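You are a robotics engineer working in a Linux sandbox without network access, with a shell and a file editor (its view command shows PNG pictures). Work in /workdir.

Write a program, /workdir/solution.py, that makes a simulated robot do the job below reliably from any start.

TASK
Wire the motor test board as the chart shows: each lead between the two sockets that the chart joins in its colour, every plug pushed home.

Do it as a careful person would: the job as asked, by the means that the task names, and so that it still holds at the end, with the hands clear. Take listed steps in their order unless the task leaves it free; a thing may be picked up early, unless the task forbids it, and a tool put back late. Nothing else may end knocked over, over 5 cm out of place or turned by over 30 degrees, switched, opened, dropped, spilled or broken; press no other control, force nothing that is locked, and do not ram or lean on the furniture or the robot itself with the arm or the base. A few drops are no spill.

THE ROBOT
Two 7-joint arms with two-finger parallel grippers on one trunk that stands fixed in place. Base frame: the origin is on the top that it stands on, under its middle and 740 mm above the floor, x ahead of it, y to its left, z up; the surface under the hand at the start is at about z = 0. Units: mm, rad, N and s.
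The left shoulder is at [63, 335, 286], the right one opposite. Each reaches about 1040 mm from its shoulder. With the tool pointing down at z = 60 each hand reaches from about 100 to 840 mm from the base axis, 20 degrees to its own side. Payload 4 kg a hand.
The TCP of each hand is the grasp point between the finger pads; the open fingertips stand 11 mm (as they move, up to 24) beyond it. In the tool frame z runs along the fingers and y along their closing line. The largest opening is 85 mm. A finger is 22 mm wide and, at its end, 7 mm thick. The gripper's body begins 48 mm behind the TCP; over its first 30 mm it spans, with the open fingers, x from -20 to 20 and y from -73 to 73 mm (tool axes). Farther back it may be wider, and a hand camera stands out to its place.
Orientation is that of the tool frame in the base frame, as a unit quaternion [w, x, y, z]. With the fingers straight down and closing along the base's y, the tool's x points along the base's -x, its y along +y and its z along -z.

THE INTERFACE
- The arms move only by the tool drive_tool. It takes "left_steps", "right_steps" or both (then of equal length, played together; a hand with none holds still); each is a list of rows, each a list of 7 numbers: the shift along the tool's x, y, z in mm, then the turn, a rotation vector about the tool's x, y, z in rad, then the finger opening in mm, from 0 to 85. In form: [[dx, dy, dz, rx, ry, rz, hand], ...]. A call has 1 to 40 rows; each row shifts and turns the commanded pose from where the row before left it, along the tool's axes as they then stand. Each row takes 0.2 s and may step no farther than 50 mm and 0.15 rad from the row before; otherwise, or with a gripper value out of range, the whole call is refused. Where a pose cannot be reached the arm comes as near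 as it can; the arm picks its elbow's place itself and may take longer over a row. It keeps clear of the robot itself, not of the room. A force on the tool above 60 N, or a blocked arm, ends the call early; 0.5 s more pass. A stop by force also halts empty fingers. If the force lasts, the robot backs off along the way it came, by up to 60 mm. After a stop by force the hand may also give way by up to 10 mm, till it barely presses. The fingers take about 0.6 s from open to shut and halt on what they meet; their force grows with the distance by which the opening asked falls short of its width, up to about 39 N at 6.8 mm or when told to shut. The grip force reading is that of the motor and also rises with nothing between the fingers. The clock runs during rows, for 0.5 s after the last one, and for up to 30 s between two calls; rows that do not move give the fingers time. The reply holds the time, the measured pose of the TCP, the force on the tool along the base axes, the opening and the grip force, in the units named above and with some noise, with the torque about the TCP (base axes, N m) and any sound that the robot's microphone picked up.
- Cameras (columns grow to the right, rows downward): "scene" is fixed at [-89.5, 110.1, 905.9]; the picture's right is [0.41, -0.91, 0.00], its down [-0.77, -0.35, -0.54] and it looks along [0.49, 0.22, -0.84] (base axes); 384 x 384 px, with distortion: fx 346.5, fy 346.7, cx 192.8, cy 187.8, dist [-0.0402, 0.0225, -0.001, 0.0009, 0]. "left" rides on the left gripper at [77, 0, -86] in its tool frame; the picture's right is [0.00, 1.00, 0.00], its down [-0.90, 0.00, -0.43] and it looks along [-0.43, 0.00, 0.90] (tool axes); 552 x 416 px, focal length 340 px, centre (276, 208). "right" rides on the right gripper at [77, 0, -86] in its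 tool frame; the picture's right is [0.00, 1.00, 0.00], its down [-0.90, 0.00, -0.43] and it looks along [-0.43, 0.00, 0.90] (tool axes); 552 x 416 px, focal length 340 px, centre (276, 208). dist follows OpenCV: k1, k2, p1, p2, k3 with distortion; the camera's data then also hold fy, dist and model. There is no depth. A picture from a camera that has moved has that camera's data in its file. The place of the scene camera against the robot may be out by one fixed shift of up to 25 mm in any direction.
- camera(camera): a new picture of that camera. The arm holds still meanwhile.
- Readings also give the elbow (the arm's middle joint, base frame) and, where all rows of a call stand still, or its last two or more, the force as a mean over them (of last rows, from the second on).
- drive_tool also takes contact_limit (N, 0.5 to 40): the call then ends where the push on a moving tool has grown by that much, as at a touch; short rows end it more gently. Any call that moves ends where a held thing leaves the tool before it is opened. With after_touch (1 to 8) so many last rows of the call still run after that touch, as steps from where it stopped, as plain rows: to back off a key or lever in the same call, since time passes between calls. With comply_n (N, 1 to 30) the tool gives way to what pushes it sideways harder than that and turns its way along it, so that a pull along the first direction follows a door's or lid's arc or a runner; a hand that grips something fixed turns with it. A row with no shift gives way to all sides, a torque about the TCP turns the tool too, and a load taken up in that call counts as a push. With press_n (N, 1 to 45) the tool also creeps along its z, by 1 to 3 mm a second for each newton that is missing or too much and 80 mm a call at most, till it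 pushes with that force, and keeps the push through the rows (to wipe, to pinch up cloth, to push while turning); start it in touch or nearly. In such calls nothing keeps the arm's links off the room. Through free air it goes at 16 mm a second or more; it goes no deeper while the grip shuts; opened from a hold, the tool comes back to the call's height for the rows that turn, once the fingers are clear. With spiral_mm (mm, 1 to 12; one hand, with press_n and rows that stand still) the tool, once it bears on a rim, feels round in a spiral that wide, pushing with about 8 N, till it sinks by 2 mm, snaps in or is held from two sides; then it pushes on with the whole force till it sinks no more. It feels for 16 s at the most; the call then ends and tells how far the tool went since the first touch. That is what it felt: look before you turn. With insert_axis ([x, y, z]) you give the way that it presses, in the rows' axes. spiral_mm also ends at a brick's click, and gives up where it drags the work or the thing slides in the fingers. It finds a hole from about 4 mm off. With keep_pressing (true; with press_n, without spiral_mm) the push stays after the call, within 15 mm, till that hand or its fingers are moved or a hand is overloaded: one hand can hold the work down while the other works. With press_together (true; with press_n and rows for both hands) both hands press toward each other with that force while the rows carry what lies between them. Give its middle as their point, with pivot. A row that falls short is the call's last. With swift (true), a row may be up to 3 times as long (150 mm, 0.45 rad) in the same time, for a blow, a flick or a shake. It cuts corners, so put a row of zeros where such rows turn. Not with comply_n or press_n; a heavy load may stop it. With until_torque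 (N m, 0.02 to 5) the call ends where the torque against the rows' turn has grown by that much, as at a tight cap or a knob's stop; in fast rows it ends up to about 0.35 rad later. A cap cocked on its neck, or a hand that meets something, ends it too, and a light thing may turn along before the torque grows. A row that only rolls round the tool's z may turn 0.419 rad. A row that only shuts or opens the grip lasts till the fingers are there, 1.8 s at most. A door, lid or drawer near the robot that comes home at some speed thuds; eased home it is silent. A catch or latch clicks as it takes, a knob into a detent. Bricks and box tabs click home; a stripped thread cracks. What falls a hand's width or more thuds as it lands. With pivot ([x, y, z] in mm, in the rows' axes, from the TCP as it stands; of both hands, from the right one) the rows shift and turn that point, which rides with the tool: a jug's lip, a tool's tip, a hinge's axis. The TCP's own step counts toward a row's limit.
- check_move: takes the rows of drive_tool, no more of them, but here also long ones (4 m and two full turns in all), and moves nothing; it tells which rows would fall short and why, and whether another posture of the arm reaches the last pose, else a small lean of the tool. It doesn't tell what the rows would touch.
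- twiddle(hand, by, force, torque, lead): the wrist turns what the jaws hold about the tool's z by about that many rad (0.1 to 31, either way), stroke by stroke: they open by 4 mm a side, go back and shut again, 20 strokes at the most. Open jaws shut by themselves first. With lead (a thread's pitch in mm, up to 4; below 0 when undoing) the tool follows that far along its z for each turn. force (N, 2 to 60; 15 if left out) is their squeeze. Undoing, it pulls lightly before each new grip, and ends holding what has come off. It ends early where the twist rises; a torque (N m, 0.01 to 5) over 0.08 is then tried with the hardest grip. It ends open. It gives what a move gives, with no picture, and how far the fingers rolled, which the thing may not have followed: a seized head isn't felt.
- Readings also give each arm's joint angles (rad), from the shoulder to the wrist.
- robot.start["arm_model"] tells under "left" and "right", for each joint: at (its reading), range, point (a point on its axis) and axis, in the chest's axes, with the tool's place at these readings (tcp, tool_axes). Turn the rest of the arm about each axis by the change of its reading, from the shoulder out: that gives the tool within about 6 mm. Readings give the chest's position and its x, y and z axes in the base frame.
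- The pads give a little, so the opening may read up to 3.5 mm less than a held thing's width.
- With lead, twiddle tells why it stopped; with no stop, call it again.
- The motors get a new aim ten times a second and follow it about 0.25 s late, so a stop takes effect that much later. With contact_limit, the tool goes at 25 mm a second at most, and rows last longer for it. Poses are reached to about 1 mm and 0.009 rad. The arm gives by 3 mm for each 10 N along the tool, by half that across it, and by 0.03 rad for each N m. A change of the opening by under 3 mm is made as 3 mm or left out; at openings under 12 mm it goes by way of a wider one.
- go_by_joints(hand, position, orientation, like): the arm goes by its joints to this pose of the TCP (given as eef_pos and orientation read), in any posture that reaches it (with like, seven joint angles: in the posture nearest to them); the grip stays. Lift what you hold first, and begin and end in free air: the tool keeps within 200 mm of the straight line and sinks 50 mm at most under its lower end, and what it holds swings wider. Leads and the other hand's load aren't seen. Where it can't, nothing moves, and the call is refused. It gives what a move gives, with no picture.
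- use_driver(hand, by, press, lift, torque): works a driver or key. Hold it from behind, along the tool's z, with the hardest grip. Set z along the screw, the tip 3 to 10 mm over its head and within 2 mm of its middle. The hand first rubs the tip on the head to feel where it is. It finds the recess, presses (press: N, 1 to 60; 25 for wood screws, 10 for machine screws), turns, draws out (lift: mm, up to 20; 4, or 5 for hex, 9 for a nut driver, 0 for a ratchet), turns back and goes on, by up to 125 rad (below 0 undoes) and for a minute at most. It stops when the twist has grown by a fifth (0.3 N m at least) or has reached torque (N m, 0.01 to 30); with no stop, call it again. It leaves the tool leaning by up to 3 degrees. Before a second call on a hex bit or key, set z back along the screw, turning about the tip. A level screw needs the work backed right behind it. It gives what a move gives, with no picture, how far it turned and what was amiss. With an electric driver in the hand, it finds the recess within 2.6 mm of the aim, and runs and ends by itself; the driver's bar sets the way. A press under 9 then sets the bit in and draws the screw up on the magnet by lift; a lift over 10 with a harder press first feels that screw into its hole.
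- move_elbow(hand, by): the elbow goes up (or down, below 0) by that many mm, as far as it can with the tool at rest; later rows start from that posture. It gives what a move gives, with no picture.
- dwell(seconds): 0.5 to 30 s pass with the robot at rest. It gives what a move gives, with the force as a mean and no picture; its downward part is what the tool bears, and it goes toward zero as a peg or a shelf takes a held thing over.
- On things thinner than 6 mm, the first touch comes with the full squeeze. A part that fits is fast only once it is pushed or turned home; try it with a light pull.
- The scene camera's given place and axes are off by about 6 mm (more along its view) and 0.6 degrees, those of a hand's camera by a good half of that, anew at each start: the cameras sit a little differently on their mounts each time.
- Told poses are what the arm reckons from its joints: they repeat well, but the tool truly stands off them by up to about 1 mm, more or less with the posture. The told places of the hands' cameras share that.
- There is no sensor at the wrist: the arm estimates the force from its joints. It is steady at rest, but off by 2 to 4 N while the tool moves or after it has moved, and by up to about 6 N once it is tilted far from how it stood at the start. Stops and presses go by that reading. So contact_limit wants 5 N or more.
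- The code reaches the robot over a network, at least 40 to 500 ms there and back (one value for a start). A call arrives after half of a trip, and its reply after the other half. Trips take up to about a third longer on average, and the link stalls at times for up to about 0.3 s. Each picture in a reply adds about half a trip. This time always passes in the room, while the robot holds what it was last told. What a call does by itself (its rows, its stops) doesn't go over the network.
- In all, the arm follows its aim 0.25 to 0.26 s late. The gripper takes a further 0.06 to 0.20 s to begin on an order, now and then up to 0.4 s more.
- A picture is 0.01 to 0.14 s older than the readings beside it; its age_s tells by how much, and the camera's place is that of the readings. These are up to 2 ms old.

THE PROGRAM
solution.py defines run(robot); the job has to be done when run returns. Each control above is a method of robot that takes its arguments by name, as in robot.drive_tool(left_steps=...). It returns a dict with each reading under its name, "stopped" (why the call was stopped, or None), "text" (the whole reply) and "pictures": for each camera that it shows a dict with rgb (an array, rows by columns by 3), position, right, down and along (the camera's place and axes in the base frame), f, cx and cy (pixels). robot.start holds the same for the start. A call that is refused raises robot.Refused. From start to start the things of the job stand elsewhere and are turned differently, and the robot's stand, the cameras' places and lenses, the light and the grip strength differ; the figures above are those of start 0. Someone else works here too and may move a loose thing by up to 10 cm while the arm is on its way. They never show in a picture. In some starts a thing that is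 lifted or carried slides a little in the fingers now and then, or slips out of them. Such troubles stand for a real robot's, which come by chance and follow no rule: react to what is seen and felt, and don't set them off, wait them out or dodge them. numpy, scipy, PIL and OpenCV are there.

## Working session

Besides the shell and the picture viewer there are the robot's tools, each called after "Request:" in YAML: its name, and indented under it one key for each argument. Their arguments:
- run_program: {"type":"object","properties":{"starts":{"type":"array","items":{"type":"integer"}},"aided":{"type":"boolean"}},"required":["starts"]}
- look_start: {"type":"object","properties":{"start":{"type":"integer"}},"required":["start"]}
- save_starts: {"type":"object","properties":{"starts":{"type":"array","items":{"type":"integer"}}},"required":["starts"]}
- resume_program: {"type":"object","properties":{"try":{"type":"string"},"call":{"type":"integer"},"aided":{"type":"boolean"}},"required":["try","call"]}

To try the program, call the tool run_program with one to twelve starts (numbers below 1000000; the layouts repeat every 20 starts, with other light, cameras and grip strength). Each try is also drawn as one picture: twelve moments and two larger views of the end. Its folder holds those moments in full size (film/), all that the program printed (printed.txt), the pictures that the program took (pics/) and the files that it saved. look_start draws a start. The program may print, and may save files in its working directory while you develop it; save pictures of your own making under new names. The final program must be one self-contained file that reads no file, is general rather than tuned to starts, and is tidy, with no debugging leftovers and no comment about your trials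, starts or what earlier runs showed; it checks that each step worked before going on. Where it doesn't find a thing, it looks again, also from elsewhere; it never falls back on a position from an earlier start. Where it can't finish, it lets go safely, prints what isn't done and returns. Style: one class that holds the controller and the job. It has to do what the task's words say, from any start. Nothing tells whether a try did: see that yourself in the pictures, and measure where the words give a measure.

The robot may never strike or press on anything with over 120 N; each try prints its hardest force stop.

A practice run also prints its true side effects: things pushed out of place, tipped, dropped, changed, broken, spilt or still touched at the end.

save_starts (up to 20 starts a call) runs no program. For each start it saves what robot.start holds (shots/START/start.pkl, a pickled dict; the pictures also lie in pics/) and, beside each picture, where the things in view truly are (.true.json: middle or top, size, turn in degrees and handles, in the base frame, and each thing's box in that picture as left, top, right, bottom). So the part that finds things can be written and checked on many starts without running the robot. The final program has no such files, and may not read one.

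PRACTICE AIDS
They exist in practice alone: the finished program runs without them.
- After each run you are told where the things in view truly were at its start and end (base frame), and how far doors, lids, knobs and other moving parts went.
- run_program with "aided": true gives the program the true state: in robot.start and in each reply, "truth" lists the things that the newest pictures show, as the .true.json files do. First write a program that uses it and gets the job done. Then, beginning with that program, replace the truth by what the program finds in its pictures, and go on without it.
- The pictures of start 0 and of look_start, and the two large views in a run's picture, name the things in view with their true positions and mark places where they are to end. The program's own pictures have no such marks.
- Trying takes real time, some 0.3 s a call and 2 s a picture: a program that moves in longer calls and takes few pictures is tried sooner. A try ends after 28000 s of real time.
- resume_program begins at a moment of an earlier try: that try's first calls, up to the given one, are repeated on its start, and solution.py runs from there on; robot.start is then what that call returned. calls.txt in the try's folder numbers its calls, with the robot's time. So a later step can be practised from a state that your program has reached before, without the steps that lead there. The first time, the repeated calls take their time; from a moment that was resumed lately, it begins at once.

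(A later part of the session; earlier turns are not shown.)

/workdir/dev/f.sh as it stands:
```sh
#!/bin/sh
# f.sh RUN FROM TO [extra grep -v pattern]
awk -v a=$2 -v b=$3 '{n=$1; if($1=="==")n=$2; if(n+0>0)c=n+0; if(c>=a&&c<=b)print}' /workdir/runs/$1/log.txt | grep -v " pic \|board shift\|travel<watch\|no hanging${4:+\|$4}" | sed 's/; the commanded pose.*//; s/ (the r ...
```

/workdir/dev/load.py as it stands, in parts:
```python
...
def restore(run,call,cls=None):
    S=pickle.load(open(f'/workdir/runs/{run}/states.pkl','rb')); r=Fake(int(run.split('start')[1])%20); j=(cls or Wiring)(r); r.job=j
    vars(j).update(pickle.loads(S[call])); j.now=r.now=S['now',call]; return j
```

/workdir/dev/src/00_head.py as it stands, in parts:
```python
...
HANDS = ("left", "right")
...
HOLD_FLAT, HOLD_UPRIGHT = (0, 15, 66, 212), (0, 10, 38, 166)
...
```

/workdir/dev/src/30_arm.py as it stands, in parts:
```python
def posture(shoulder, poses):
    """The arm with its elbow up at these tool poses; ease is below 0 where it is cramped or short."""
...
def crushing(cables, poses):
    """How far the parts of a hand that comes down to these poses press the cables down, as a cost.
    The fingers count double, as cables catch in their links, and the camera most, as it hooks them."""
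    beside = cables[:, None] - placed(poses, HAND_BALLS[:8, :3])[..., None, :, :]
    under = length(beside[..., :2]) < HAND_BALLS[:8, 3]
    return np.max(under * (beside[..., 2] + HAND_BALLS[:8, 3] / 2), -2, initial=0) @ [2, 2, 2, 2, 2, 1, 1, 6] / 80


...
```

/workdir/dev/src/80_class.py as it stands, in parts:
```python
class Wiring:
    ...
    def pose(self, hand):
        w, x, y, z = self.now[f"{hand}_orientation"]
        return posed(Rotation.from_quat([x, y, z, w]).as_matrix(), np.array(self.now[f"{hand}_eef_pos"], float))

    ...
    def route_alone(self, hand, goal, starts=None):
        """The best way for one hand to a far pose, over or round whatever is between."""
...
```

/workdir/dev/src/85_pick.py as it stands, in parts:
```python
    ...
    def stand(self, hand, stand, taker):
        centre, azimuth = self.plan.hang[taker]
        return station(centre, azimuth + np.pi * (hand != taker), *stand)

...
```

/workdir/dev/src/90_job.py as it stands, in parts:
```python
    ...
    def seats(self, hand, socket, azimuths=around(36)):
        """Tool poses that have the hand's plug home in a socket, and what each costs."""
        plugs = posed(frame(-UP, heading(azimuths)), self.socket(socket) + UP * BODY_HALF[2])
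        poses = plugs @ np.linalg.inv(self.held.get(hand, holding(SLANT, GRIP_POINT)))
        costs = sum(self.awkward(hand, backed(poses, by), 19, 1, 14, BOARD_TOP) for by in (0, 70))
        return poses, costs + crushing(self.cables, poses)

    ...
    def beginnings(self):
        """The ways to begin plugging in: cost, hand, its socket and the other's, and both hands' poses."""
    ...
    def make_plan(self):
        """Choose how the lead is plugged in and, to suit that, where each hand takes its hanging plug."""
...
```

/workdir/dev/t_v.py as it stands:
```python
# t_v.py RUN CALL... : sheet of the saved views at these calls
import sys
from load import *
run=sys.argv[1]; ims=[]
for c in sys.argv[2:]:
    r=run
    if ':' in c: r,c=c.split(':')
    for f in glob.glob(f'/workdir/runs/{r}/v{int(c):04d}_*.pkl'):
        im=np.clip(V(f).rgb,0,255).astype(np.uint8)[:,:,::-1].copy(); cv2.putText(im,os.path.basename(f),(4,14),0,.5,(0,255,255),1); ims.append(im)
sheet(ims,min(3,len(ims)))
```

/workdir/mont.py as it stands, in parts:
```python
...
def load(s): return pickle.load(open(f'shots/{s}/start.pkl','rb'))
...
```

View /workdir/view/a.png

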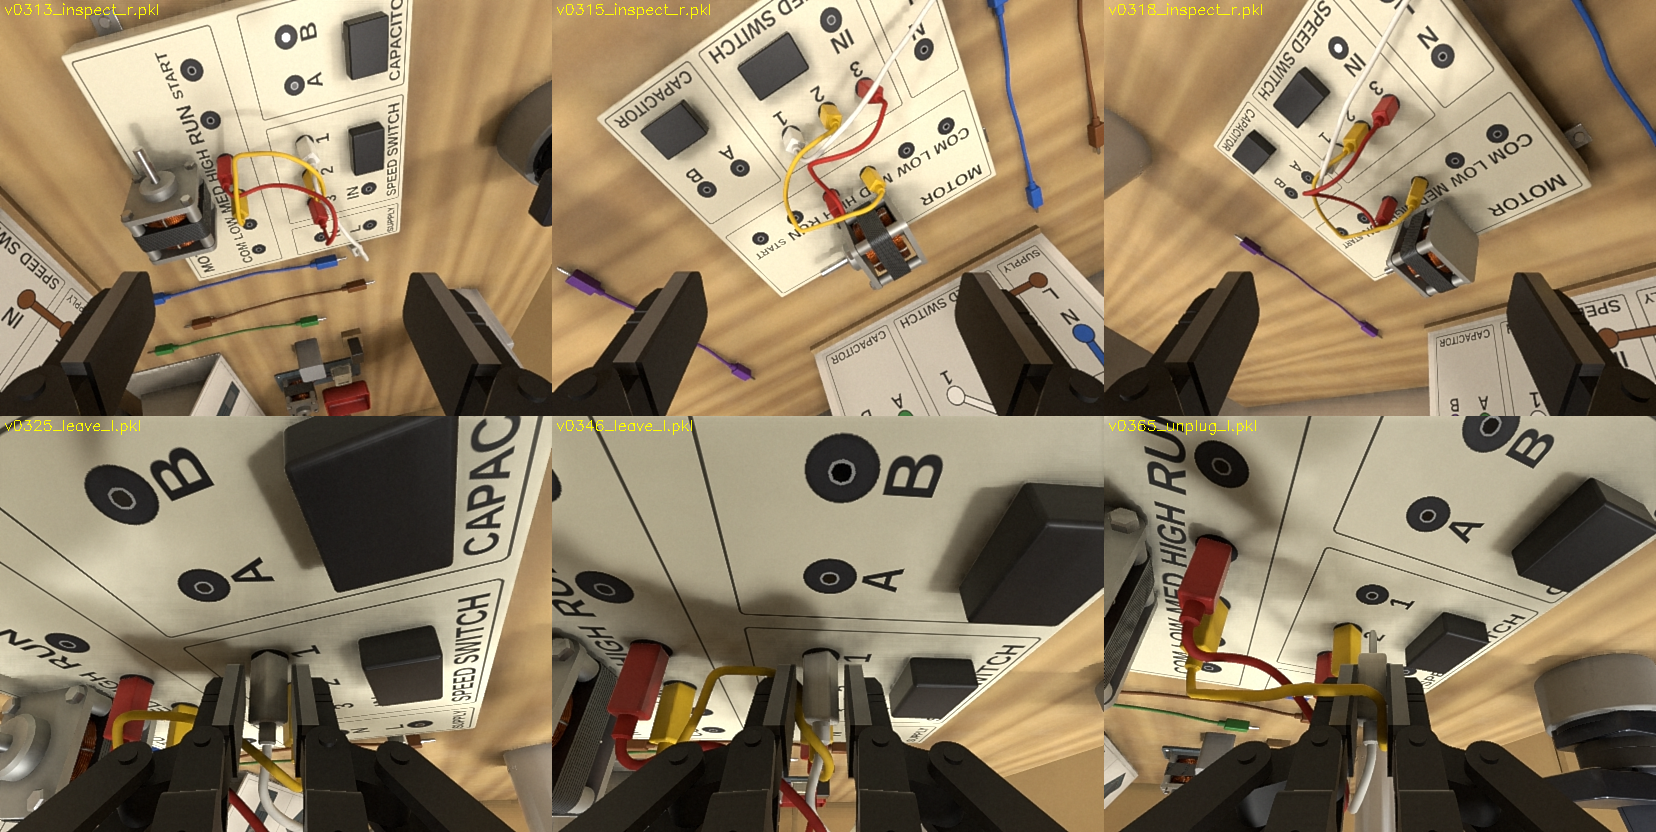

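```bash
cd /workdir/dev; W=170 ./f.sh 029_start62 594 606 "sup\|hold "; echo; W=170 ./f.sh 029_start63 608 618 "sup\|hold "; echo;  W=170 ./f.sh 029_start72 618 630 "sup\|hold "; for r in 62 65 72; do grep -n "unplug<\|rise<" /workdir/runs/029_start$r/log.txt | cut -c1-150; done
```

```text
   inspect 2:0.0 MED:-0.2 HIGH:-0.5 3:-0.2 1:0.5 LOW:0.5 B:0.0 RUN:0.2 A:-0.2 676
== 594 advance green held=[] plugged=['1', '2', '3', 'A', 'B', 'HIGH', 'LOW', 'MED', 'RUN']
595 t=1172  travel<rest r=8 | [ 392.1 -245.8  445.1] F[ 1.7  1.  -2.1] w85.3
596 t=1176  travel<regrip l=14 | [317.5  46.7 187.6] F[-1.5  1.9 -1.9] w23.5
597 t=1178 move_elbow raise_elbows<travel hand=left by=47.72489013191887 | [317.2  46.5 188.1] F[-1.   0.1  0. ] w23.5
598 t=1185  regrip<unplug l=32 contact_limit=12 | [276.7 114.7  61.6] F[-0.9  0.2 -1.8] w23.5
599 t=1186  grip<regrip l=1 | [276.7 114.5  61.9] F[ 0.1  0.2 -1.6] w12.0
600 t=1190  unplug<attempt l=18 | [277.1 114.2  95.7] F[-0.9  0.6 -1.5] w12.0 TXT heard: pop
602 t=1193  rise<attempt l=22 | [285.1  80.3 168.1] F[ -7.9  -2.7 -27.4] w12.0 STOP stopped in row 13 (left hand): the arm was blocked
== 602 advance green held=['left'] plugged=['1', '2', '3', 'B', 'HIGH', 'LOW', 'MED', 'RUN']
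603 t=1198  travel<take l=30 | [285.7  73.3 181.5] F[-0.8  0.9  0.1] w12.0 STOP stopped in row 5 (left hand): the force on the tool passed its limit at 68 N
!! TROUBLE a move was stopped: stopped in row 5 (left hand): the force on the tool passed its limit at 68 N
604 t=1201  rise<regroup l=13 | [283.8  74.7 306.1] F[-1.1  1.6 -1.7] w12.0
== 604 advance green held=['left'] plugged=['1', '2', '3', 'B', 'HIGH', 'LOW', 'MED', 'RUN']
605 t=1210  travel<take l=32 | [369.3 220.3 375.2] F[-1.4  0.6  0.7] w12.0

608 t=1399  travel<rest l=8 | [163.3 721.9 355. ] F[ 0.2  1.3 -0.1] w22.0
609 t=1400  travel<look r=4 | [274.5  50.3 220.3] F[-0.1  1.3 -1.3] w85.2
   inspect HIGH:-0.2 3:0.0 1:0.0 LOW:0.5 B:0.2 RUN:-0.8 A:0.0 586
== 610 advance green held=[] plugged=['1', '3', 'A', 'B', 'HIGH', 'LOW', 'RUN']
611 t=1410  travel<regrip r=19 | [ 341.9 -141.2  187.4] F[0.1 0.6 0. ] w23.7
612 t=1417  regrip<unplug r=32 contact_limit=12 | [ 264.7 -123.9   62. ] F[1.7 0.2 0.6] w23.7
613 t=1418  grip<regrip r=1 | [ 265.  -123.4   62.3] F[1.9 2.1 1.2] w12.0
614 t=1422  unplug<attempt r=17 | [ 264.8 -123.3   96. ] F[ 1.4  0.6 -0.7] w12.0 TXT heard: pop
616 t=1427  rise<attempt r=22 | [ 265.7 -123.2  315.9] F[ 0.1  0.8 -0.9] w12.0 TXT heard: pop
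== 616 advance green held=['right'] plugged=['1', '3', 'B', 'HIGH', 'LOW', 'RUN']
617 t=1434  travel<take r=24 | [402.8 -88.9 376.5] F[ 1.   0.7 -0.4] w12.0

618 t=1227  travel<rest r=10 | [ 392.4 -244.8  446.9] F[-1.2  2.1 -0.2] w22.0
619 t=1237  travel<look l=34 | [325.6 155.1 178.3] F[-1.1  0.5  0.8] w85.2
   inspect 2:0.0 MED:0.0 HIGH:0.2 3:-0.2 1:0.2 LOW:0.5 B:0.0 RUN:0.0 A:-0.5 552
== 620 advance green held=[] plugged=['1', '2', '3', 'A', 'B', 'HIGH', 'LOW', 'MED', 'RUN']
621 t=1249  travel<regrip l=23 | [413.2 315.4 186.7] F[-0.9  0.3  1.2] w24.0
622 t=1257  regrip<unplug l=32 contact_limit=12 | [382.6 244.5  61.8] F[-0.2  0.2 -1.3] w24.0
623 t=1258  grip<regrip l=1 | [382.1 244.6  61.7] F[-0.9  1.  -0.8] w12.0
624 t=1262  unplug<attempt l=18 | [381.3 243.9  95.2] F[-1.9 -0.9 -1.9] w12.0 TXT heard: pop
626 t=1266  rise<attempt l=22 | [388.8 227.2 154.4] F[  3.3  -5.9 -12.3] w12.0 STOP stopped in row 11 (left hand): the force on the tool passed its limit at 63 N
== 626 advance green held=['left'] plugged=['1', '2', '3', 'B', 'HIGH', 'LOW', 'MED', 'RUN']
627 t=1270  travel<take l=17 | [397.2 213.7 163.3] F[  2.1  -5.6 -16.5] w12.0 STOP stopped in row 4 (left hand): the force on the tool passed its limit at 63 N
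!! TROUBLE a move was stopped: stopped in row 4 (left hand): the force on the tool passed its limit at 63 N
628 t=1273  rise<regroup l=15 | [395.1 213.9 317.3] F[-0.7 -0.7 -0.1] w12.0 TXT heard: pop
== 628 advance green held=['left'] plugged=['1', '2', '3', 'B', 'HIGH', 'LOW', 'MED', 'RUN']
629 t=1276  travel<take l=10 | [361.2 213.3 375.9] F[-0.4 -0.9  0.1] w12.0
300:83 t=156  rise<regroup l=1 | [335.9 237.9 313.2] F[-0.4  1.2 -0.9] w12.0
1294:339 t=642  unplug<attempt l=17 | [308.4 149.5  96.8] F[-1.3  0.5 -1.7] w12.0 TXT heard: pop
1298:341 t=648  rise<attempt l=22 | [308.2 150.4 317.4] F[-0.4  0.  -0.7] w12.0
2114:600 t=1190  unplug<attempt l=18 | [277.1 114.2  95.7] F[-0.9  0.6 -1.5] w12.0 TXT heard: pop
2118:602 t=1193  rise<attempt l=22 | [285.1  80.3 168.1] F[ -7.9  -2.7 -27.4] w12.0 STOP stopped in row 13 (left hand): the arm was blocked; the comma
2122:604 t=1201  rise<regroup l=13 | [283.8  74.7 306.1] F[-1.1  1.6 -1.7] w12.0
2303:679 t=1374  unplug<mend l=18 | [297.7  41.7 102.5] F[-0.8  0.8 -0.5] w12.0
3108:996 t=2053  unplug<attempt r=18 | [316.2  90.1  94. ] F[ 0.8 -2.2 -3.1] w12.0 TXT heard: pop
3112:998 t=2058  rise<attempt r=22 | [315.4  90.  313.2] F[ 1.9 -1.  -2.2] w12.0
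1163:316 t=680  unplug<attempt l=18 | [300.5 -31.1  96.4] F[ 1.7  0.3 -3.3] w12.0 TXT heard: pop
1167:318 t=685  rise<attempt l=20 | [300.3 -31.5 297. ] F[ 0.2 -0.4 -4.6] w12.0
1871:632 t=1388  unplug<attempt r=18 | [309.3 -80.2  96.2] F[0.6 0.1 1.1] w12.0 TXT heard: pop
1875:634 t=1393  rise<attempt r=22 | [309.4 -81.  316.1] F[1.7 1.2 1.1] w12.0
1049:325 t=651  unplug<attempt r=18 | [400.5 270.1  96.3] F[-0.8  1.7 -4.6] w12.0 TXT heard: pop
1053:327 t=656  rise<attempt r=22 | [400.1 268.5 316.2] F[-0.4  0.9 -1.9] w12.0
2341:624 t=1262  unplug<attempt l=18 | [381.3 243.9  95.2] F[-1.9 -0.9 -1.9] w12.0 TXT heard: pop
2345:626 t=1266  rise<attempt l=22 | [388.8 227.2 154.4] F[  3.3  -5.9 -12.3] w12.0 STOP stopped in row 11 (left hand): the force on the tool passed i
2349:628 t=1273  rise<regroup l=15 | [395.1 213.9 317.3] F[-0.7 -0.7 -0.1] w12.0 TXT heard: pop
```

```bash
cd /workdir/dev; export OMP_NUM_THREADS=1; ls /workdir/runs/029_start62 | grep "v05[89]\|v060" | tr '\n' ' '; ls /workdir/runs/029_start63 | grep "v06[01]" | tr '\n' ' ';  ls /workdir/runs/029_start72 | grep "v06[12]" | tr '\n' ' '; python t_v.py 029_start62 591 594 601 029_start63:607 029_start63:610 029_start63:615 029_start72:617 029_start72:620 029_start72:625
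```

```text
v0587_inspect_l.pkl v0591_inspect_r.pkl v0594_inspect_l.pkl v0601_unplug_l.pkl v0607_watch_r.pkl v0609_watch_r.pkl v0605_inspect_r.pkl v0607_inspect_r.pkl v0610_inspect_r.pkl v0615_unplug_r.pkl v0619_watch_l.pkl v0611_inspect_l.pkl v0613_inspect_l.pkl v0615_inspect_l.pkl v0617_closer_views_l.pkl v0620_closer_views_l.pkl v0625_unplug_l.pkl 
```

View /workdir/view/a.png

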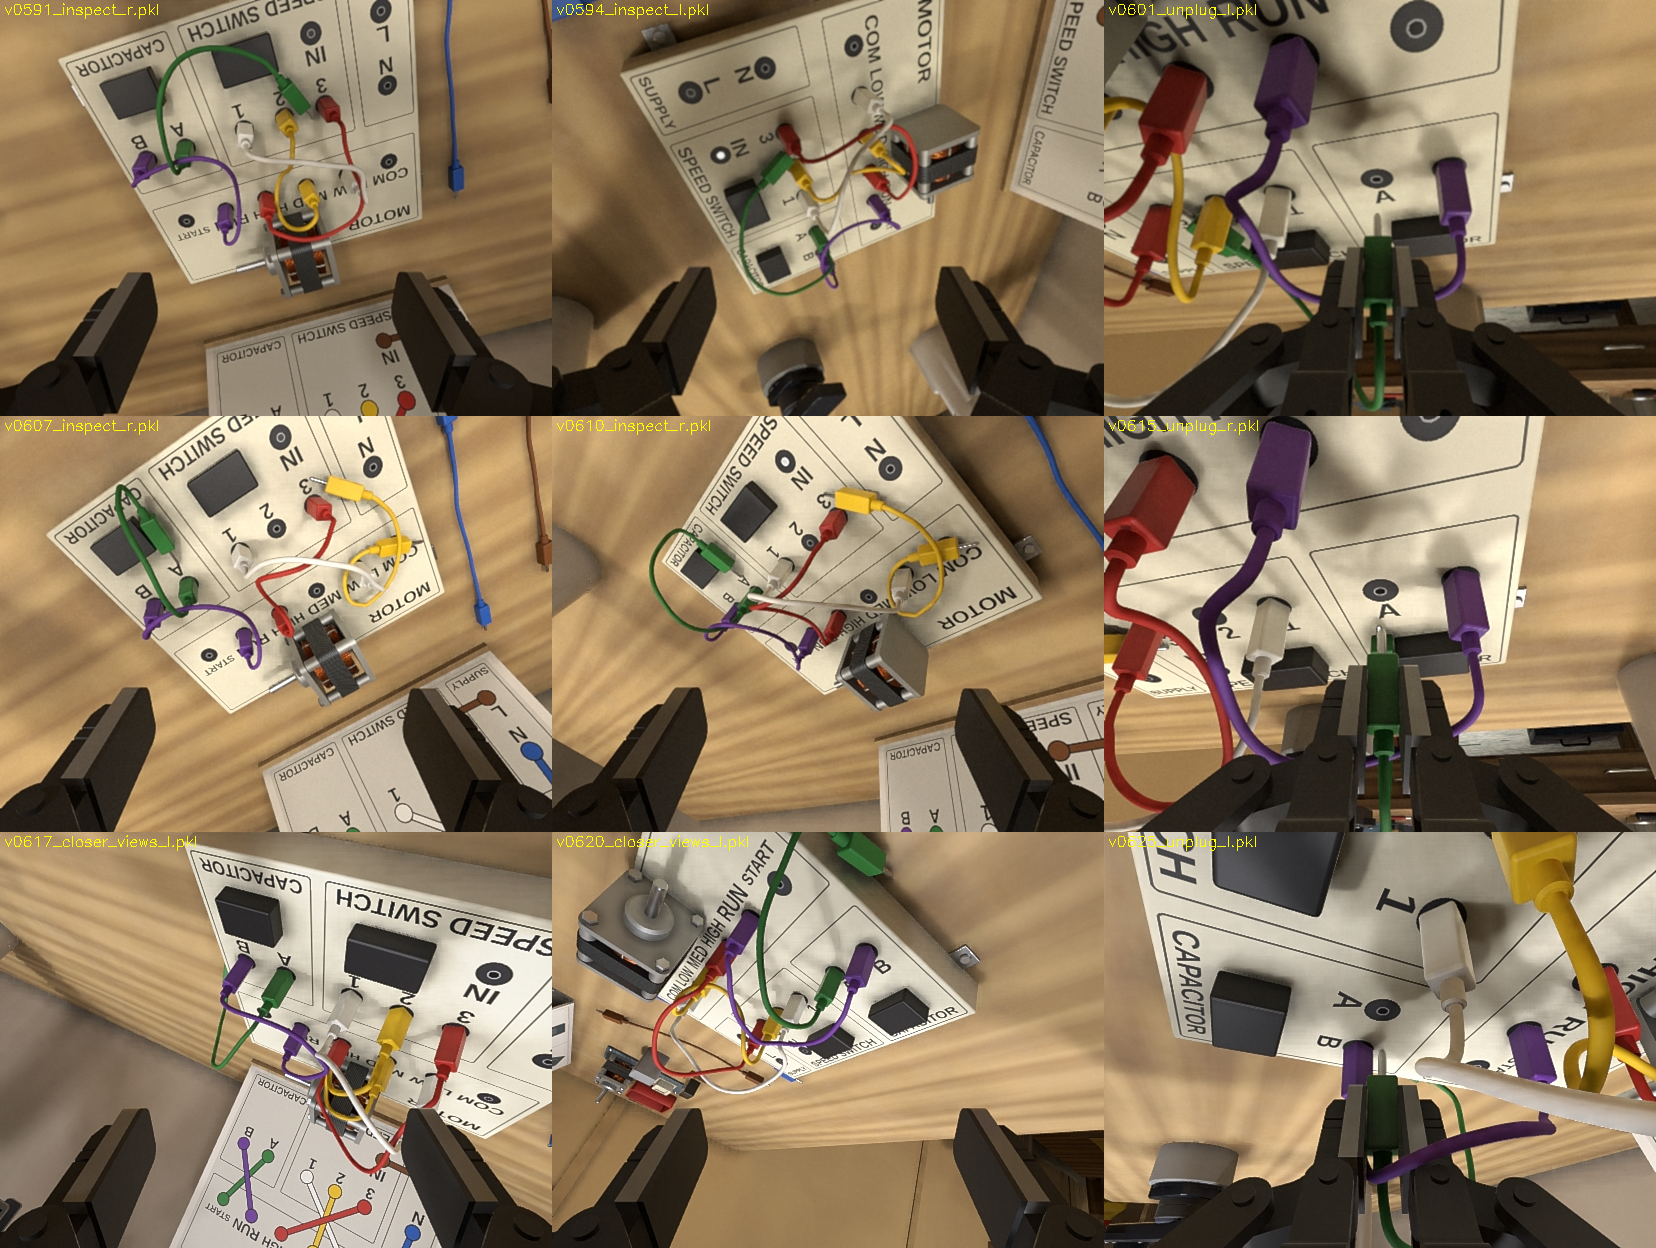

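```bash
cd /workdir/runs; for r in 01[3-9]_* 02[0-8]_*; do [ -f $r/log.txt ] && grep -B3 "TROUBLE a plug has slipped" $r/log.txt | grep " t=" | tail -n 99 | awk -v r=$r '{l[NR]=$0} END{for(i=1;i<=NR;i++) if(l[i] ~ /w[0-7]\.[0-9]/ || l[i] ~ /STOP/) print r, substr(l[i],1,150)}'; done; ls -d 01[3-9]_* 02[0-8]_* | wc -l
```

```text
014_start15 313 t=584  lift<pick r=19 | [408.3  92.  276.3] F[ 0.5 -0.3 -1.9] w0.0 STOP stopped in row 15 (right hand): the held thing left the tool; the commande
014_start16 276 t=547  carry<plug_first l=8 r=8 | [ 269.2 -135.3  198.7] F[-0.8  0.2  0.5] w0.0 | [ 288.3 -250.6  282.3] F[-1.1 -0.1  0.7] w12.0 STOP stopped in r
014_start16 333 t=681  travel<take r=26 | [ 369.8 -264.3  290.3] F[-0.4  1.1 -0.5] w0.0 STOP stopped in row 8 (right hand): the held thing left the tool; the comm
016_start27 188 t=399 move_elbow raise_elbows<insert hand=left by=61.05320711476372 | [379.5  61.7  84.7] F[-0.4 -1.   0.6] w0.0
016_start27 189 t=401  hover<set_in l=6 | [367.9  33.4  81.7] F[0.7 0.5 1.5] w0.0
022_start14 247 t=452  carry<plug_first l=10 r=10 | [342.2 312.7 306.7] F[ 0.1 -1.5  0.3] w0.0 | [346.9 179.8 279.9] F[ 1.  -1.6  1.3] w11.8 STOP stopped in row 4
022_start14 272 t=484  carry<plug_first l=12 r=12 | [462.1 411.1 277.8] F[ 1.2 -1.  -0.5] w11.8 | [410.2 307.5 193.2] F[-0.8 -1.2  1.2] w0.0 STOP stopped in row 1
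025_start40 458 t=963  carry<hand_over l=6 r=6 | [406.9 100.6 319.8] F[-1.4  1.9 -0.1] w11.9 | [372.  -33.4 320.2] F[0.1 1.3 0.7] w0.0 STOP stopped in row 6 (righ
025_start53 157 t=309  carry<plug_first l=13 r=13 | [271.2 -76.7 273.3] F[ 0.3  0.2 -0.1] w0.0 | [ 392.6 -118.6  305.9] F[ 1.8  0.3 -1.4] w11.9 STOP stopped in ro
025_start53 414 t=794  take<attempt l=5 r=5 | [413.4 -11.7 285.2] F[-1.4 -0.3 -0.9] w0.0 | [ 411.8 -128.   360.8] F[ 0.6 -0.2 -2. ] w11.9 STOP stopped in row 4 (l
025_start57 472 t=1018  carry<plug_first l=6 r=6 | [308.6  14.2 186. ] F[-0.6  2.5 -0.1] w2.2 | [292.4 -67.3 300.9] F[-1.6  2.7  0.1] w11.8
025_start59 141 t=280  hand_over<attempt r=3 l=3 | [449.2 128.5 333. ] F[ 1.5  1.7 -0.9] w0.0 | [336.8  63.3 304.5] F[ 1.6  0.  -1.5] w12.0 STOP stopped in row 1 
028_start62 124 t=242  lift<pick r=4 | [241.6 -44.   90.1] F[ 0.  -1.2 -3.7] w0.0 STOP stopped in row 4 (right hand): the held thing left the tool; the commanded 
028_start65 117 t=244  lift<pick l=4 | [ 532.2 -200.5   88.8] F[ 1.9  1.4 -2.2] w0.0 STOP stopped in row 4 (left hand): the held thing left the tool; the commande
028_start66 156 t=320  carry<plug_first l=8 r=8 | [359.7  66.7 303.7] F[-1.7  1.5  1.9] w12.0 | [264.6 -14.4 264.3] F[-2.5 -0.6  1.3] w0.0 STOP stopped in row 4 (
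67
```

```bash
cd /workdir/dev; sed -n '/^def cable_points/,$p' src/25_plug.py; grep -n "^def " src/30_arm.py | tr '\n' ' '; sed -n '/^def crushing/,/^def /p;/^def snagging/,/^def /p' src/30_arm.py
```

```text
def cable_points(views, colours, board):
    """Places over the board where all views see a lead of one of these colours."""
    places = on_board(board, np.column_stack(combinations(np.arange(-130, 81, 2.5), np.arange(-150, 151, 2.5),
                                                          np.arange(BOARD_TOP + 2, 165, 2.5))))
    found = [np.zeros((0, 3))]
    for colour in colours:
        own = places
        for view in views:
            own = own[sample(coloured(view, colour), project(view, own)) > 0.4]
        found.append(own)
    return np.unique(np.round(np.concatenate(found) / 6), axis=0) * 6


def clutter(views, colour, plug):
    """The share of the ground on and beside a lying plug that other leads take up."""
    y, z = combinations(np.arange(-22, 23, 2), np.arange(-14, 15, 2))
    shares = [1.0]
    for view in (view for view in views if in_sight(view, plug[:3, 3])):
        pixels = project(view, placed(plug, np.column_stack([0 * y, y, z])))
        likes = {other: sample(coloured(view, other), pixels) for other in COLOURS}
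        own, shades = likes.pop(colour), sample(shaded(view), pixels)
        unlike = length(shades - np.median(shades[np.abs(y) > 10], 0)) > 1.5
        shares.append(np.mean(unlike & (own < 0.5) & (np.max(list(likes.values()), 0) > 0.5)))
    return min(shares)
3:def posture(shoulder, poses): 24:def tool_poses(shoulder, joints): 32:def arm_balls(shoulder, poses): 42:def finger_points(opening): 48:def box_gaps(points, boxes): 57:def ball_gaps(one, other): 65:def yaw_between(shoulder, start, goal): 72:def yaw_tied(start, goal, pivots): 78:def between(start, goal, yaw, shares, pivots=None): 92:def rows_along(poses, opening): 98:def paced(path, step, gentle=False): 111:def joined(legs): 116:def stacked(*groups): 121:def chosen(poses, which): 125:def raised(poses, by): 129:def viewing_poses(target, distance, sight): 138:def station(centre, azimuth, turn, lean, out, up): 143:def abreast(centre, azimuth): 148:def lead_under(poses, hold): 154:def backed(poses, by): 159:def above(poses): 164:def holding(slant, middle): 169:def flat_holds(): 180:def slant_of(hold): 184:def insertable(hold): 190:def snagging(cables, tips): 196:def crushing(cables, poses): 204:def arch(one, other): 211:def crowded(gaps, need, want): def snagging(cables, tips):
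    """How far pins with their tips at these places reach below the cables beside them."""
    near = length(tips[..., None, :2] - cables[:, :2]) < 13
    return np.max(near * (cables[:, 2] + 5 - tips[..., None, 2]), -1, initial=0)


def crushing(cables, poses):
def crushing(cables, poses):
    """How far the parts of a hand that comes down to these poses press the cables down, as a cost.
    The fingers count double, as cables catch in their links, and the camera most, as it hooks them."""
    beside = cables[:, None] - placed(poses, HAND_BALLS[:8, :3])[..., None, :, :]
    under = length(beside[..., :2]) < HAND_BALLS[:8, 3]
    return np.max(under * (beside[..., 2] + HAND_BALLS[:8, 3] / 2), -2, initial=0) @ [2, 2, 2, 2, 2, 1, 1, 6] / 80


def arch(one, other):
```

```bash
cd /workdir/dev; W=150 ./f.sh 029_start63 764 792 "sup\|hold "; echo;  W=170 ./f.sh 029_start63 1050 1060 "sup\|hold "; grep -n "SHORT\|fell short\|joints allow" /workdir/runs/029_start63/log.txt | head -5 | cut -c1-400
```

```text
765 t=1749  hover<set_in l=1 | [260.2  63.5  78.8] F[1.  1.5 0.4] w12.0
766 t=1751  set_in<insert l=6 contact_limit=6 | [259.8  63.7  69.8] F[ 0.4 -0.3  1.6] w12.0 STOP stopped in row 6 (left hand): the force on the tool c
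767 t=1753  press<push_home l=6 press_n=26 | [259.7  63.9  61. ] F[-1.4  2.1 17.6] w12.0 TXT heard: snap
768 t=1754  grip<leave l=1 | [259.7  63.9  60.9] F[0.6 0.2 1. ] w18.9
770 t=1762  withdraw<leave l=17 contact_limit=15 | [314.8 124.  181.1] F[-0.2  1.1  0.7] w18.9
== 770 advance blue held=['right'] plugged=['1', '3', 'A', 'HIGH', 'LOW', 'N', 'RUN', 'START']
772 t=1766  travel<rest l=14 | [407.2 535.6 353.1] F[-0.4  0.7 -0.2] w18.9
773 t=1771  plug_second<plug_second r=22 | [333.7  54.1  86. ] F[-0.3  1.5  8.7] w12.0
774 t=1772  plug_second<plug_second r=1 | [333.4  54.   86.1] F[-2.6  0.9 15.6] w12.0
!! TROUBLE a hand fell short of its pose
775 t=1773  rise<regroup r=2 | [333.8  51.8  97.7] F[ 1.   1.7 -2.2] w12.0
== 775 advance blue held=['right'] plugged=['1', '3', 'A', 'HIGH', 'LOW', 'N', 'RUN', 'START']
777 t=1777  plug_second<plug_second r=18 | [334.3  55.1  85.8] F[-1.4  0.5  6.4] w12.0
778 t=1778  hover<set_in r=2 | [334.2  55.2  85.8] F[-3.8 -1.9 17.4] w12.0
779 t=1779  hover<set_in r=1 | [335.7  55.1  84.8] F[-2.4 -1.5 28.8] w12.0
!! TROUBLE a hand fell short of its pose
780 t=1780  rise<regroup r=2 | [335.4  52.6  90. ] F[0.6 0.9 0.4] w12.0
== 780 advance blue held=['right'] plugged=['1', '3', 'A', 'HIGH', 'LOW', 'N', 'RUN', 'START']
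782 t=1785  plug_second<plug_second r=18 | [335.2  54.3  84.6] F[ 0.4 -0.5  8.9] w12.0
783 t=1786  hover<set_in r=2 | [335.3  54.4  84.5] F[-1.5 -2.9 22.1] w12.0
784 t=1787  hover<set_in r=1 | [337.2  54.7  83.2] F[-0.4 -2.  29.3] w12.0
!! TROUBLE a hand fell short of its pose
785 t=1788  rise<regroup r=2 | [334.9  54.4  88.3] F[ 0.3 -1.  -0.2] w12.0
786 t=1789  grip<put_down r=1 | [334.9  54.3  88.1] F[ 0.2 -1.  -0.2] w30.0
787 t=1794  withdraw<put_down r=13 contact_limit=15 | [386.4  72.4 193.4] F[ 1.   1.  -0.5] w30.0
== 787 advance blue held=[] plugged=['1', '3', 'A', 'HIGH', 'LOW', 'N', 'RUN', 'START']
788 t=1798  travel<look r=16 | [ 290.2 -134.6  226.2] F[0.1 0.2 0.1] w85.2
790 t=1806  travel<look r=31 | [237.1 -66.2 231.3] F[ 1.1 -0.5 -1.2] w85.2
792 t=1809  travel<rest l=8 | [165.1 723.6 356. ] F[-0.2  1.  -0.5] w18.9

1050 t=2462  take<attempt l=8 r=8 | [401.2  21.  319.4] F[-0.5  0.9  0.6] w12.0 | [ 402.7 -119.9  320.2] F[1.7 0.3 0.1] w12.0
== 1050 advance purple held=['right', 'left'] plugged=['1', '3', 'A', 'COM', 'HIGH', 'IN', 'L', 'LOW', 'N', 'START']
1051 t=2464  hand_over<attempt r=3 l=3 | [403.2 -12.6 376.6] F[ 0.1  0.4 -0.7] w12.0 | [ 402.5 -115.7  254.9] F[ 0.9 -1.1  0.9] w12.0
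1052 t=2466  grip<hand_over r=1 | [ 401.9 -115.7  255.7] F[-0.8  0.3  0.6] w84.8
1053 t=2467  hand_over<attempt r=4 | [ 401.8 -148.1  294.2] F[-0.6  0.7  0.6] w84.8
== 1053 advance purple held=['left'] plugged=['1', '3', 'A', 'COM', 'HIGH', 'IN', 'L', 'LOW', 'N', 'START']
1054 t=2478  travel<take l=40 | [307.6 -27.1 417.1] F[-0.5  0.3 -0.7] w12.0 ELBl314/312 TXT left hand out of reach, approached as far as the arm can: row 37 (row 37: join
1055 t=2478  travel<take l=23 | [306.8 -26.9 416.4] F[ 0.2  0.6 -0.1] w12.0 ELBl316/311 TXT left hand out of reach, approached as far as the arm can: row 1 (row 1: joint 
1056 t=2479 move_elbow raise_elbows<travel hand=left by=162.1039781410002 | [306.9 -26.9 416.7] F[-0.1  0.6 -0.6] w12.0 ELBl316/311 TXT left hand out of reach, approached
1057 REFUSED go_by_joints it found no way there; nothing moved
!! TROUBLE the left hand cannot reach its pose
== 1057 advance purple held=['left'] plugged=['1', '3', 'A', 'COM', 'HIGH', 'IN', 'L', 'LOW', 'N', 'START']
1058 t=2481  travel<take l=25 | [303.7 -26.3 414.5] F[-0.3  0.5  0.3] w12.0 ELBl319/311 TXT left hand out of reach, approached as far as the arm can: row 4 (row 4: joint 
1059 t=2482 move_elbow raise_elbows<travel hand=left by=162.80216067609012 | [303.7 -26.3 414.6] F[-0.4  0.5  0.3] w12.0 ELBl319/311 TXT left hand out of reach, approache
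1060 REFUSED go_by_joints it found no way there; nothing moved
!! TROUBLE the left hand cannot reach its pose
== 1060 advance purple held=['left'] plugged=['1', '3', 'A', 'COM', 'HIGH', 'IN', 'L', 'LOW', 'N', 'START']
2489:!! TROUBLE a hand fell short of its pose
2498:!! TROUBLE a hand fell short of its pose
2507:!! TROUBLE a hand fell short of its pose
```

```bash
cd /workdir/dev; grep -n "^105[4-9] \|^1060 " /workdir/runs/029_start63/log.txt | cut -c1-520; cat > t_x.py <<'E'
from load import *
j=restore('029_start63',1053)
print(j.plan.hang, j.plan.last, j.now['left_joint angles'])
g=j.stand('left',HOLD_UPRIGHT,'right'); print(g[:3,3], posture(j.shoulder['left'],g).joints, posture(j.shoulder['left'],j.pose('left')).joints)
w=j.route_alone('left',g)['left']; a=posture(j.shoulder['left'],w)
for p,q,e in list(zip(w,a.joints,a.ease))[::4]: print(p[:3,3],q,round(e,2))
j=restore('029_start63',1057); print(j.now['left_joint angles'], j.now['left_elbow'])
print(j.robot.start['arm_model']['left']['range'])
E
python t_x.py; sed -n '1,31p' src/30_arm.py
```

```text
3214:1054 t=2478  travel<take l=40 | [307.6 -27.1 417.1] F[-0.5  0.3 -0.7] w12.0 ELBl314/312 TXT left hand out of reach, approached as far as the arm can: row 37 (row 37: joint 6, 7 at its end (1 is at the shoulder); short by 2.0 mm and 0.105 rad)
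3215:1055 t=2478  travel<take l=23 | [306.8 -26.9 416.4] F[ 0.2  0.6 -0.1] w12.0 ELBl316/311 TXT left hand out of reach, approached as far as the arm can: row 1 (row 1: joint 6, 7 at its end (1 is at the shoulder); short by 3.0 mm and 0.122 rad)
3216:1056 t=2479 move_elbow raise_elbows<travel hand=left by=162.1039781410002 | [306.9 -26.9 416.7] F[-0.1  0.6 -0.6] w12.0 ELBl316/311 TXT left hand out of reach, approached as far as the arm can: row 1
3217:1057 REFUSED go_by_joints it found no way there; nothing moved
3220:1058 t=2481  travel<take l=25 | [303.7 -26.3 414.5] F[-0.3  0.5  0.3] w12.0 ELBl319/311 TXT left hand out of reach, approached as far as the arm can: row 4 (row 4: joint 6, 7 at its end (1 is at the shoulder); short by 1.0 mm and 0.052 rad)
3221:1059 t=2482 move_elbow raise_elbows<travel hand=left by=162.80216067609012 | [303.7 -26.3 414.6] F[-0.4  0.5  0.3] w12.0 ELBl319/311 TXT left hand out of reach, approached as far as the arm can: row 1
3222:1060 REFUSED go_by_joints it found no way there; nothing moved
{'left': (array([402.41, -50.66, 210.  ]), np.float64(1.5707963267948966)), 'right': (array([282.41, -50.27, 210.  ]), np.float64(5.497787143782138))} ['right'] [0.068, 0.538, -1.154, 1.232, -2.731, -1.503, 0.452]
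[255.54 -23.4  376.  ] [1.12 0.1  0.   1.54 0.06 1.33 2.8 ] [ 0.71  0.33  0.    1.24 -0.14  1.45 -2.27]
[403.2 -12.8 376.5] [ 0.71  0.33  0.    1.24 -0.14  1.45 -2.27] 0.4
[402.76 -12.93 416.51] [ 0.71  0.34  0.    1.11 -0.13  1.58 -2.28] 0.31
[399.29 -13.92 416.62] [ 0.72  0.33  0.    1.11 -0.13  1.58 -2.16] 0.32
[392.51 -15.76 416.81] [ 0.74  0.32  0.    1.13 -0.12  1.57 -1.95] 0.33
[382.76 -18.16 417.05] [ 0.76  0.31  0.    1.15 -0.11  1.57 -1.63] 0.34
[370.53 -20.76 417.3 ] [ 0.79  0.29  0.    1.17 -0.1   1.56 -1.24] 0.35
[356.43 -23.21 417.5 ] [ 0.83  0.27  0.    1.2  -0.08  1.55 -0.78] 0.37
[341.17 -25.2  417.62] [ 0.87  0.25  0.    1.23 -0.06  1.53 -0.27] 0.39
[325.51 -26.53 417.63] [ 0.91  0.22  0.    1.26 -0.04  1.52  0.26] 0.4
[310.19 -27.12 417.53] [ 0.95  0.2   0.    1.29 -0.02  1.51  0.79] 0.41
[295.89 -27.04 417.31] [ 0.99  0.17  0.    1.32 -0.    1.5   1.3 ] 0.42
[283.19 -26.45 417.02] [1.03 0.15 0.   1.35 0.02 1.48 1.76] 0.44
[272.56 -25.56 416.69] [1.06 0.13 0.   1.37 0.03 1.48 2.15] 0.44
[264.33 -24.63 416.38] [1.09 0.12 0.   1.39 0.04 1.47 2.47] 0.45
[258.72 -23.88 416.15] [1.11 0.11 0.   1.41 0.05 1.46 2.68] 0.29
[255.89 -23.45 416.02] [1.11 0.1  0.   1.41 0.06 1.46 2.8 ] 0.17
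[0.274, 0.915, -2.093, 1.299, -2.053, -2.047, 3.061] [382.1, 254.9, 547.0]
[[-3.05433, 3.05433], [-2.19911, 2.19911], [-3.05433, 3.05433], [0.03491, 2.53073], [-3.05433, 3.05433], [-2.04204, 2.04204], [-3.05433, 3.05433]]


def posture(shoulder, poses):
    """The arm with its elbow up at these tool poses; ease is below 0 where it is cramped or short."""
    along = poses[..., :3, 2]
    wrist = poses[..., :3, 3] - WRIST * along
    reach, swing = length(wrist - shoulder), bearing(wrist - shoulder)
    span = np.clip(reach, 150, UPPER_ARM + FOREARM - 1)
    rise = (np.arcsin((wrist - shoulder)[..., 2] / reach)
            + np.arccos((UPPER_ARM ** 2 + span ** 2 - FOREARM ** 2) / (2 * UPPER_ARM * span)))
    upper = heading(swing) * np.cos(rise)[..., None] + UP * np.sin(rise)[..., None]
    elbow = shoulder + UPPER_ARM * upper
    fore = unit(wrist - elbow)
    hinge, bend, side = np.cross(UP, heading(swing)), unit(np.cross(fore, along)), -poses[..., :3, 1]
    twist = np.arctan2(dot(np.cross(hinge, bend), fore), dot(hinge, bend))
    flex = np.arccos(np.clip(dot(fore, along), -1, 1))
    roll = np.arctan2(dot(np.cross(bend, side), along), dot(bend, side))
    joints = np.stack([-swing, np.pi / 2 - rise, 0 * rise, np.arccos(dot(upper, fore)), twist, flex, roll], -1)
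    ease = np.min([(reach - 275) / 300, (722 - reach) / 300, flex - 0.3, 1.92 - flex,
                   2.97 - np.abs(roll), 2.3 - np.abs(twist)], 0)
    return SimpleNamespace(joints=joints, elbow=elbow, wrist=wrist, swing=swing, roll=roll, ease=ease)


def tool_poses(shoulder, joints):
    """The tool poses of an arm whose joints (a row for each pose) stand as posture gives them."""
    upper = Rotation.from_euler("ZY", joints[:, :2] * [-1, 1]).as_matrix()
    fore = upper @ turned(np.outer(joints[:, 3], [0, 1, 0]))
    tool = fore @ Rotation.from_euler("ZYZ", joints[:, 4:] + [0, 0, np.pi]).as_matrix()
    return posed(tool, shoulder + UPPER_ARM * upper[..., 2] + FOREARM * fore[..., 2] + WRIST * tool[..., 2])
```

```bash
cd /workdir/dev; cat > t_x.py <<'E'
import pickle,glob,numpy as np
n=0
for f in sorted(glob.glob('/workdir/runs/02[2-9]*/states.pkl')):
    S=pickle.load(open(f,'rb')); out=[]
    for k,v in S.items():
        if isinstance(k,tuple):
            for h in ('left','right'):
                q=v[h+'_joint angles']; n+=1
                if q[5]<0.2 or abs(q[2])>1.3 or q[1]<-0.1: out.append(f"{k[1]}{h[0]}{np.round([q[1],q[2],q[5]],1).tolist()}")
    if out: print(f.split('/')[-2],len(out),' '.join(out[:4]))
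print(n)
E
python t_x.py | cut -c1-200; grep -c "go_by_joints" /workdir/runs/028*/log.txt | tr '\n' ' ' | sed 's,/workdir/runs/,,g; s,/log.txt,,g'; grep -h "REFUSED" /workdir/runs/02[2-9]*/log.txt | cut -d' ' -f2- | sort | uniq -c; grep "REFUSED" /workdir/runs/02[2-9]*/log.txt | cut -c15-50
```

```text
022_start10 2 26r[-0.2, 0.0, 0.8] 142r[-0.2, -0.4, 0.5]
022_start11 3 118r[-0.1, 0.0, 1.3] 476r[0.1, 1.4, 1.5] 554r[0.2, 1.4, 1.5]
022_start13 2 153l[-0.1, -1.1, 0.8] 695r[0.1, 1.4, 1.5]
022_start14 14 24l[-0.1, 0.0, 0.7] 56l[-0.4, 0.7, 1.2] 154l[-0.3, 0.3, 1.2] 157l[-0.1, 0.6, 1.3]
022_start18 1 209r[-0.2, 0.4, 1.3]
022_start21 43 23l[-0.1, -0.2, 0.8] 134r[-0.1, -0.6, 0.8] 137r[-0.3, -0.6, 0.4] 152r[-0.4, -2.4, 1.2]
022_start22 2 58l[-0.2, 0.4, 1.2] 442l[-0.2, 0.3, 1.2]
022_start24 3 194r[-0.2, 0.6, 1.3] 276r[-0.1, 0.5, 1.2] 562r[0.1, 1.4, 1.5]
022_start3 20 24r[-0.2, -0.3, 0.7] 46l[-0.3, 2.3, 1.5] 63l[-0.3, 2.1, 1.0] 66l[-0.7, 1.6, 1.6]
022_start35 23 25l[0.2, 2.4, 1.1] 46l[-0.6, 2.1, 1.5] 60l[0.1, 2.6, 1.3] 64l[-0.4, 2.3, 1.2]
022_start7 2 140l[-0.2, -0.7, 0.5] 296r[-0.2, 0.2, 1.3]
025_start43 3 22r[-0.2, -0.2, 0.7] 120r[-0.2, 0.2, 1.3] 138r[-0.2, -0.2, 0.6]
025_start45 1 278r[-0.1, 0.1, 1.2]
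025_start46 4 26r[-0.2, -0.2, 0.7] 145r[-0.2, -0.6, 0.5] 300r[-0.2, 0.2, 1.3] 374l[-0.2, 0.0, 1.3]
025_start50 2 24r[-0.2, -0.2, 0.7] 146r[-0.2, -0.5, 0.5]
025_start54 12 24l[-0.1, 0.1, 0.7] 60l[-0.3, 0.4, 1.3] 140r[-0.2, -0.4, 0.5] 154l[-0.3, 0.2, 1.3]
025_start56 1 27r[-0.2, -0.2, 0.7]
025_start57 2 126r[-0.1, 0.3, 1.3] 282r[-0.1, 0.3, 1.2]
025_start59 1 419l[-0.2, 0.3, 1.2]
028_start61 5 24l[-0.1, -0.1, 0.8] 136r[-0.1, -0.6, 0.8] 139r[-0.3, -0.6, 0.4] 172r[-0.1, -0.9, 0.8]
028_start62 1 62l[-0.1, 0.5, 1.2]
028_start63 3 24r[-0.2, -0.2, 0.7] 124r[-0.1, -0.1, 1.3] 144r[-0.2, -0.4, 0.5]
028_start64 1 205r[-0.2, 0.4, 1.3]
028_start66 2 326r[-0.2, -0.0, 1.3] 402l[-0.2, 0.0, 1.3]
028_start67 2 146l[-0.1, -0.4, 0.5] 303r[-0.3, 0.2, 1.3]
028_start70 2 28r[-0.1, -0.3, 0.9] 147r[-0.2, -0.2, 0.6]
028_start71 1 127r[-0.1, 0.3, 1.3]
029_start62 7 61l[-0.1, 0.4, 1.2] 105l[-0.1, 0.5, 1.2] 724l[-0.1, 0.1, 1.5] 1199l[-0.4, -0.7, 1.4]
029_start63 9 24r[-0.2, -0.3, 0.7] 125r[-0.1, -0.1, 1.3] 178r[-0.2, -0.4, 0.5] 1050l[0.5, -1.3, -1.0]
029_start65 2 176r[-0.2, -0.5, 0.5] 392r[-0.1, 0.3, 1.2]
4270
028_start60:0 028_start61:1 028_start62:0 028_start63:6 028_start64:3 028_start65:1 028_start66:3 028_start67:3 028_start68:0 028_start69:1 028_start70:8 028_start71:4       7 REFUSED go_by_joints it found no way there; nothing moved
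022_start3/log.txt:68 REFUSED go_by_
022_start3/log.txt:147 REFUSED go_by
022_start3/log.txt:150 REFUSED go_by
029_start63/log.txt:1057 REFUSED go_
029_start63/log.txt:1060 REFUSED go_
029_start63/log.txt:1063 REFUSED go_
029_start63/log.txt:1067 REFUSED go_
```

```bash
cd /workdir/dev; export OMP_NUM_THREADS=1; cat > t_x.py <<'E'
from load import *
for call in (425,1028):
    j=restore('029_start63',call); j.colour='yellow'; print(call,sorted(j.plugged),len(j.cables))
    for h in HANDS:
        for s in j.chart['yellow']:
            p,c=j.seats(h,s); cr=crushing(j.cables,p); i=c.argmin(); print(h,s,round(c[i],1),'crush',round(cr[i],1),'free',(c<100).sum())
    b=list(j.beginnings()); print(len(b),sorted(round(x[0],1) for x in b)[:5])
    t=time.time()
    try: j.make_plan(); print('plan',j.plan.cost,j.plan.hand,j.plan.first)
    except Trouble as e: print(e)
    print(time.time()-t)
E
python t_x.py
```

```text
425 ['1', '3', 'HIGH', 'LOW'] 439
left MED 7.9 crush 6.3 free 2
left 2 107.8 crush 6.2 free 0
right MED 7.9 crush 6.3 free 3
right 2 107.8 crush 6.2 free 0
0 []
no way to bring the yellow lead to its sockets
0.2873194217681885
1028 ['1', '3', 'A', 'COM', 'HIGH', 'IN', 'L', 'LOW', 'N', 'RUN', 'START'] 1090
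left MED 12.3 crush 10.7 free 2
left 2 108.1 crush 6.5 free 0
right MED 8.4 crush 6.3 free 3
right 2 108.1 crush 6.5 free 0
0 []
no way to bring the yellow lead to its sockets
0.4924898147583008
```

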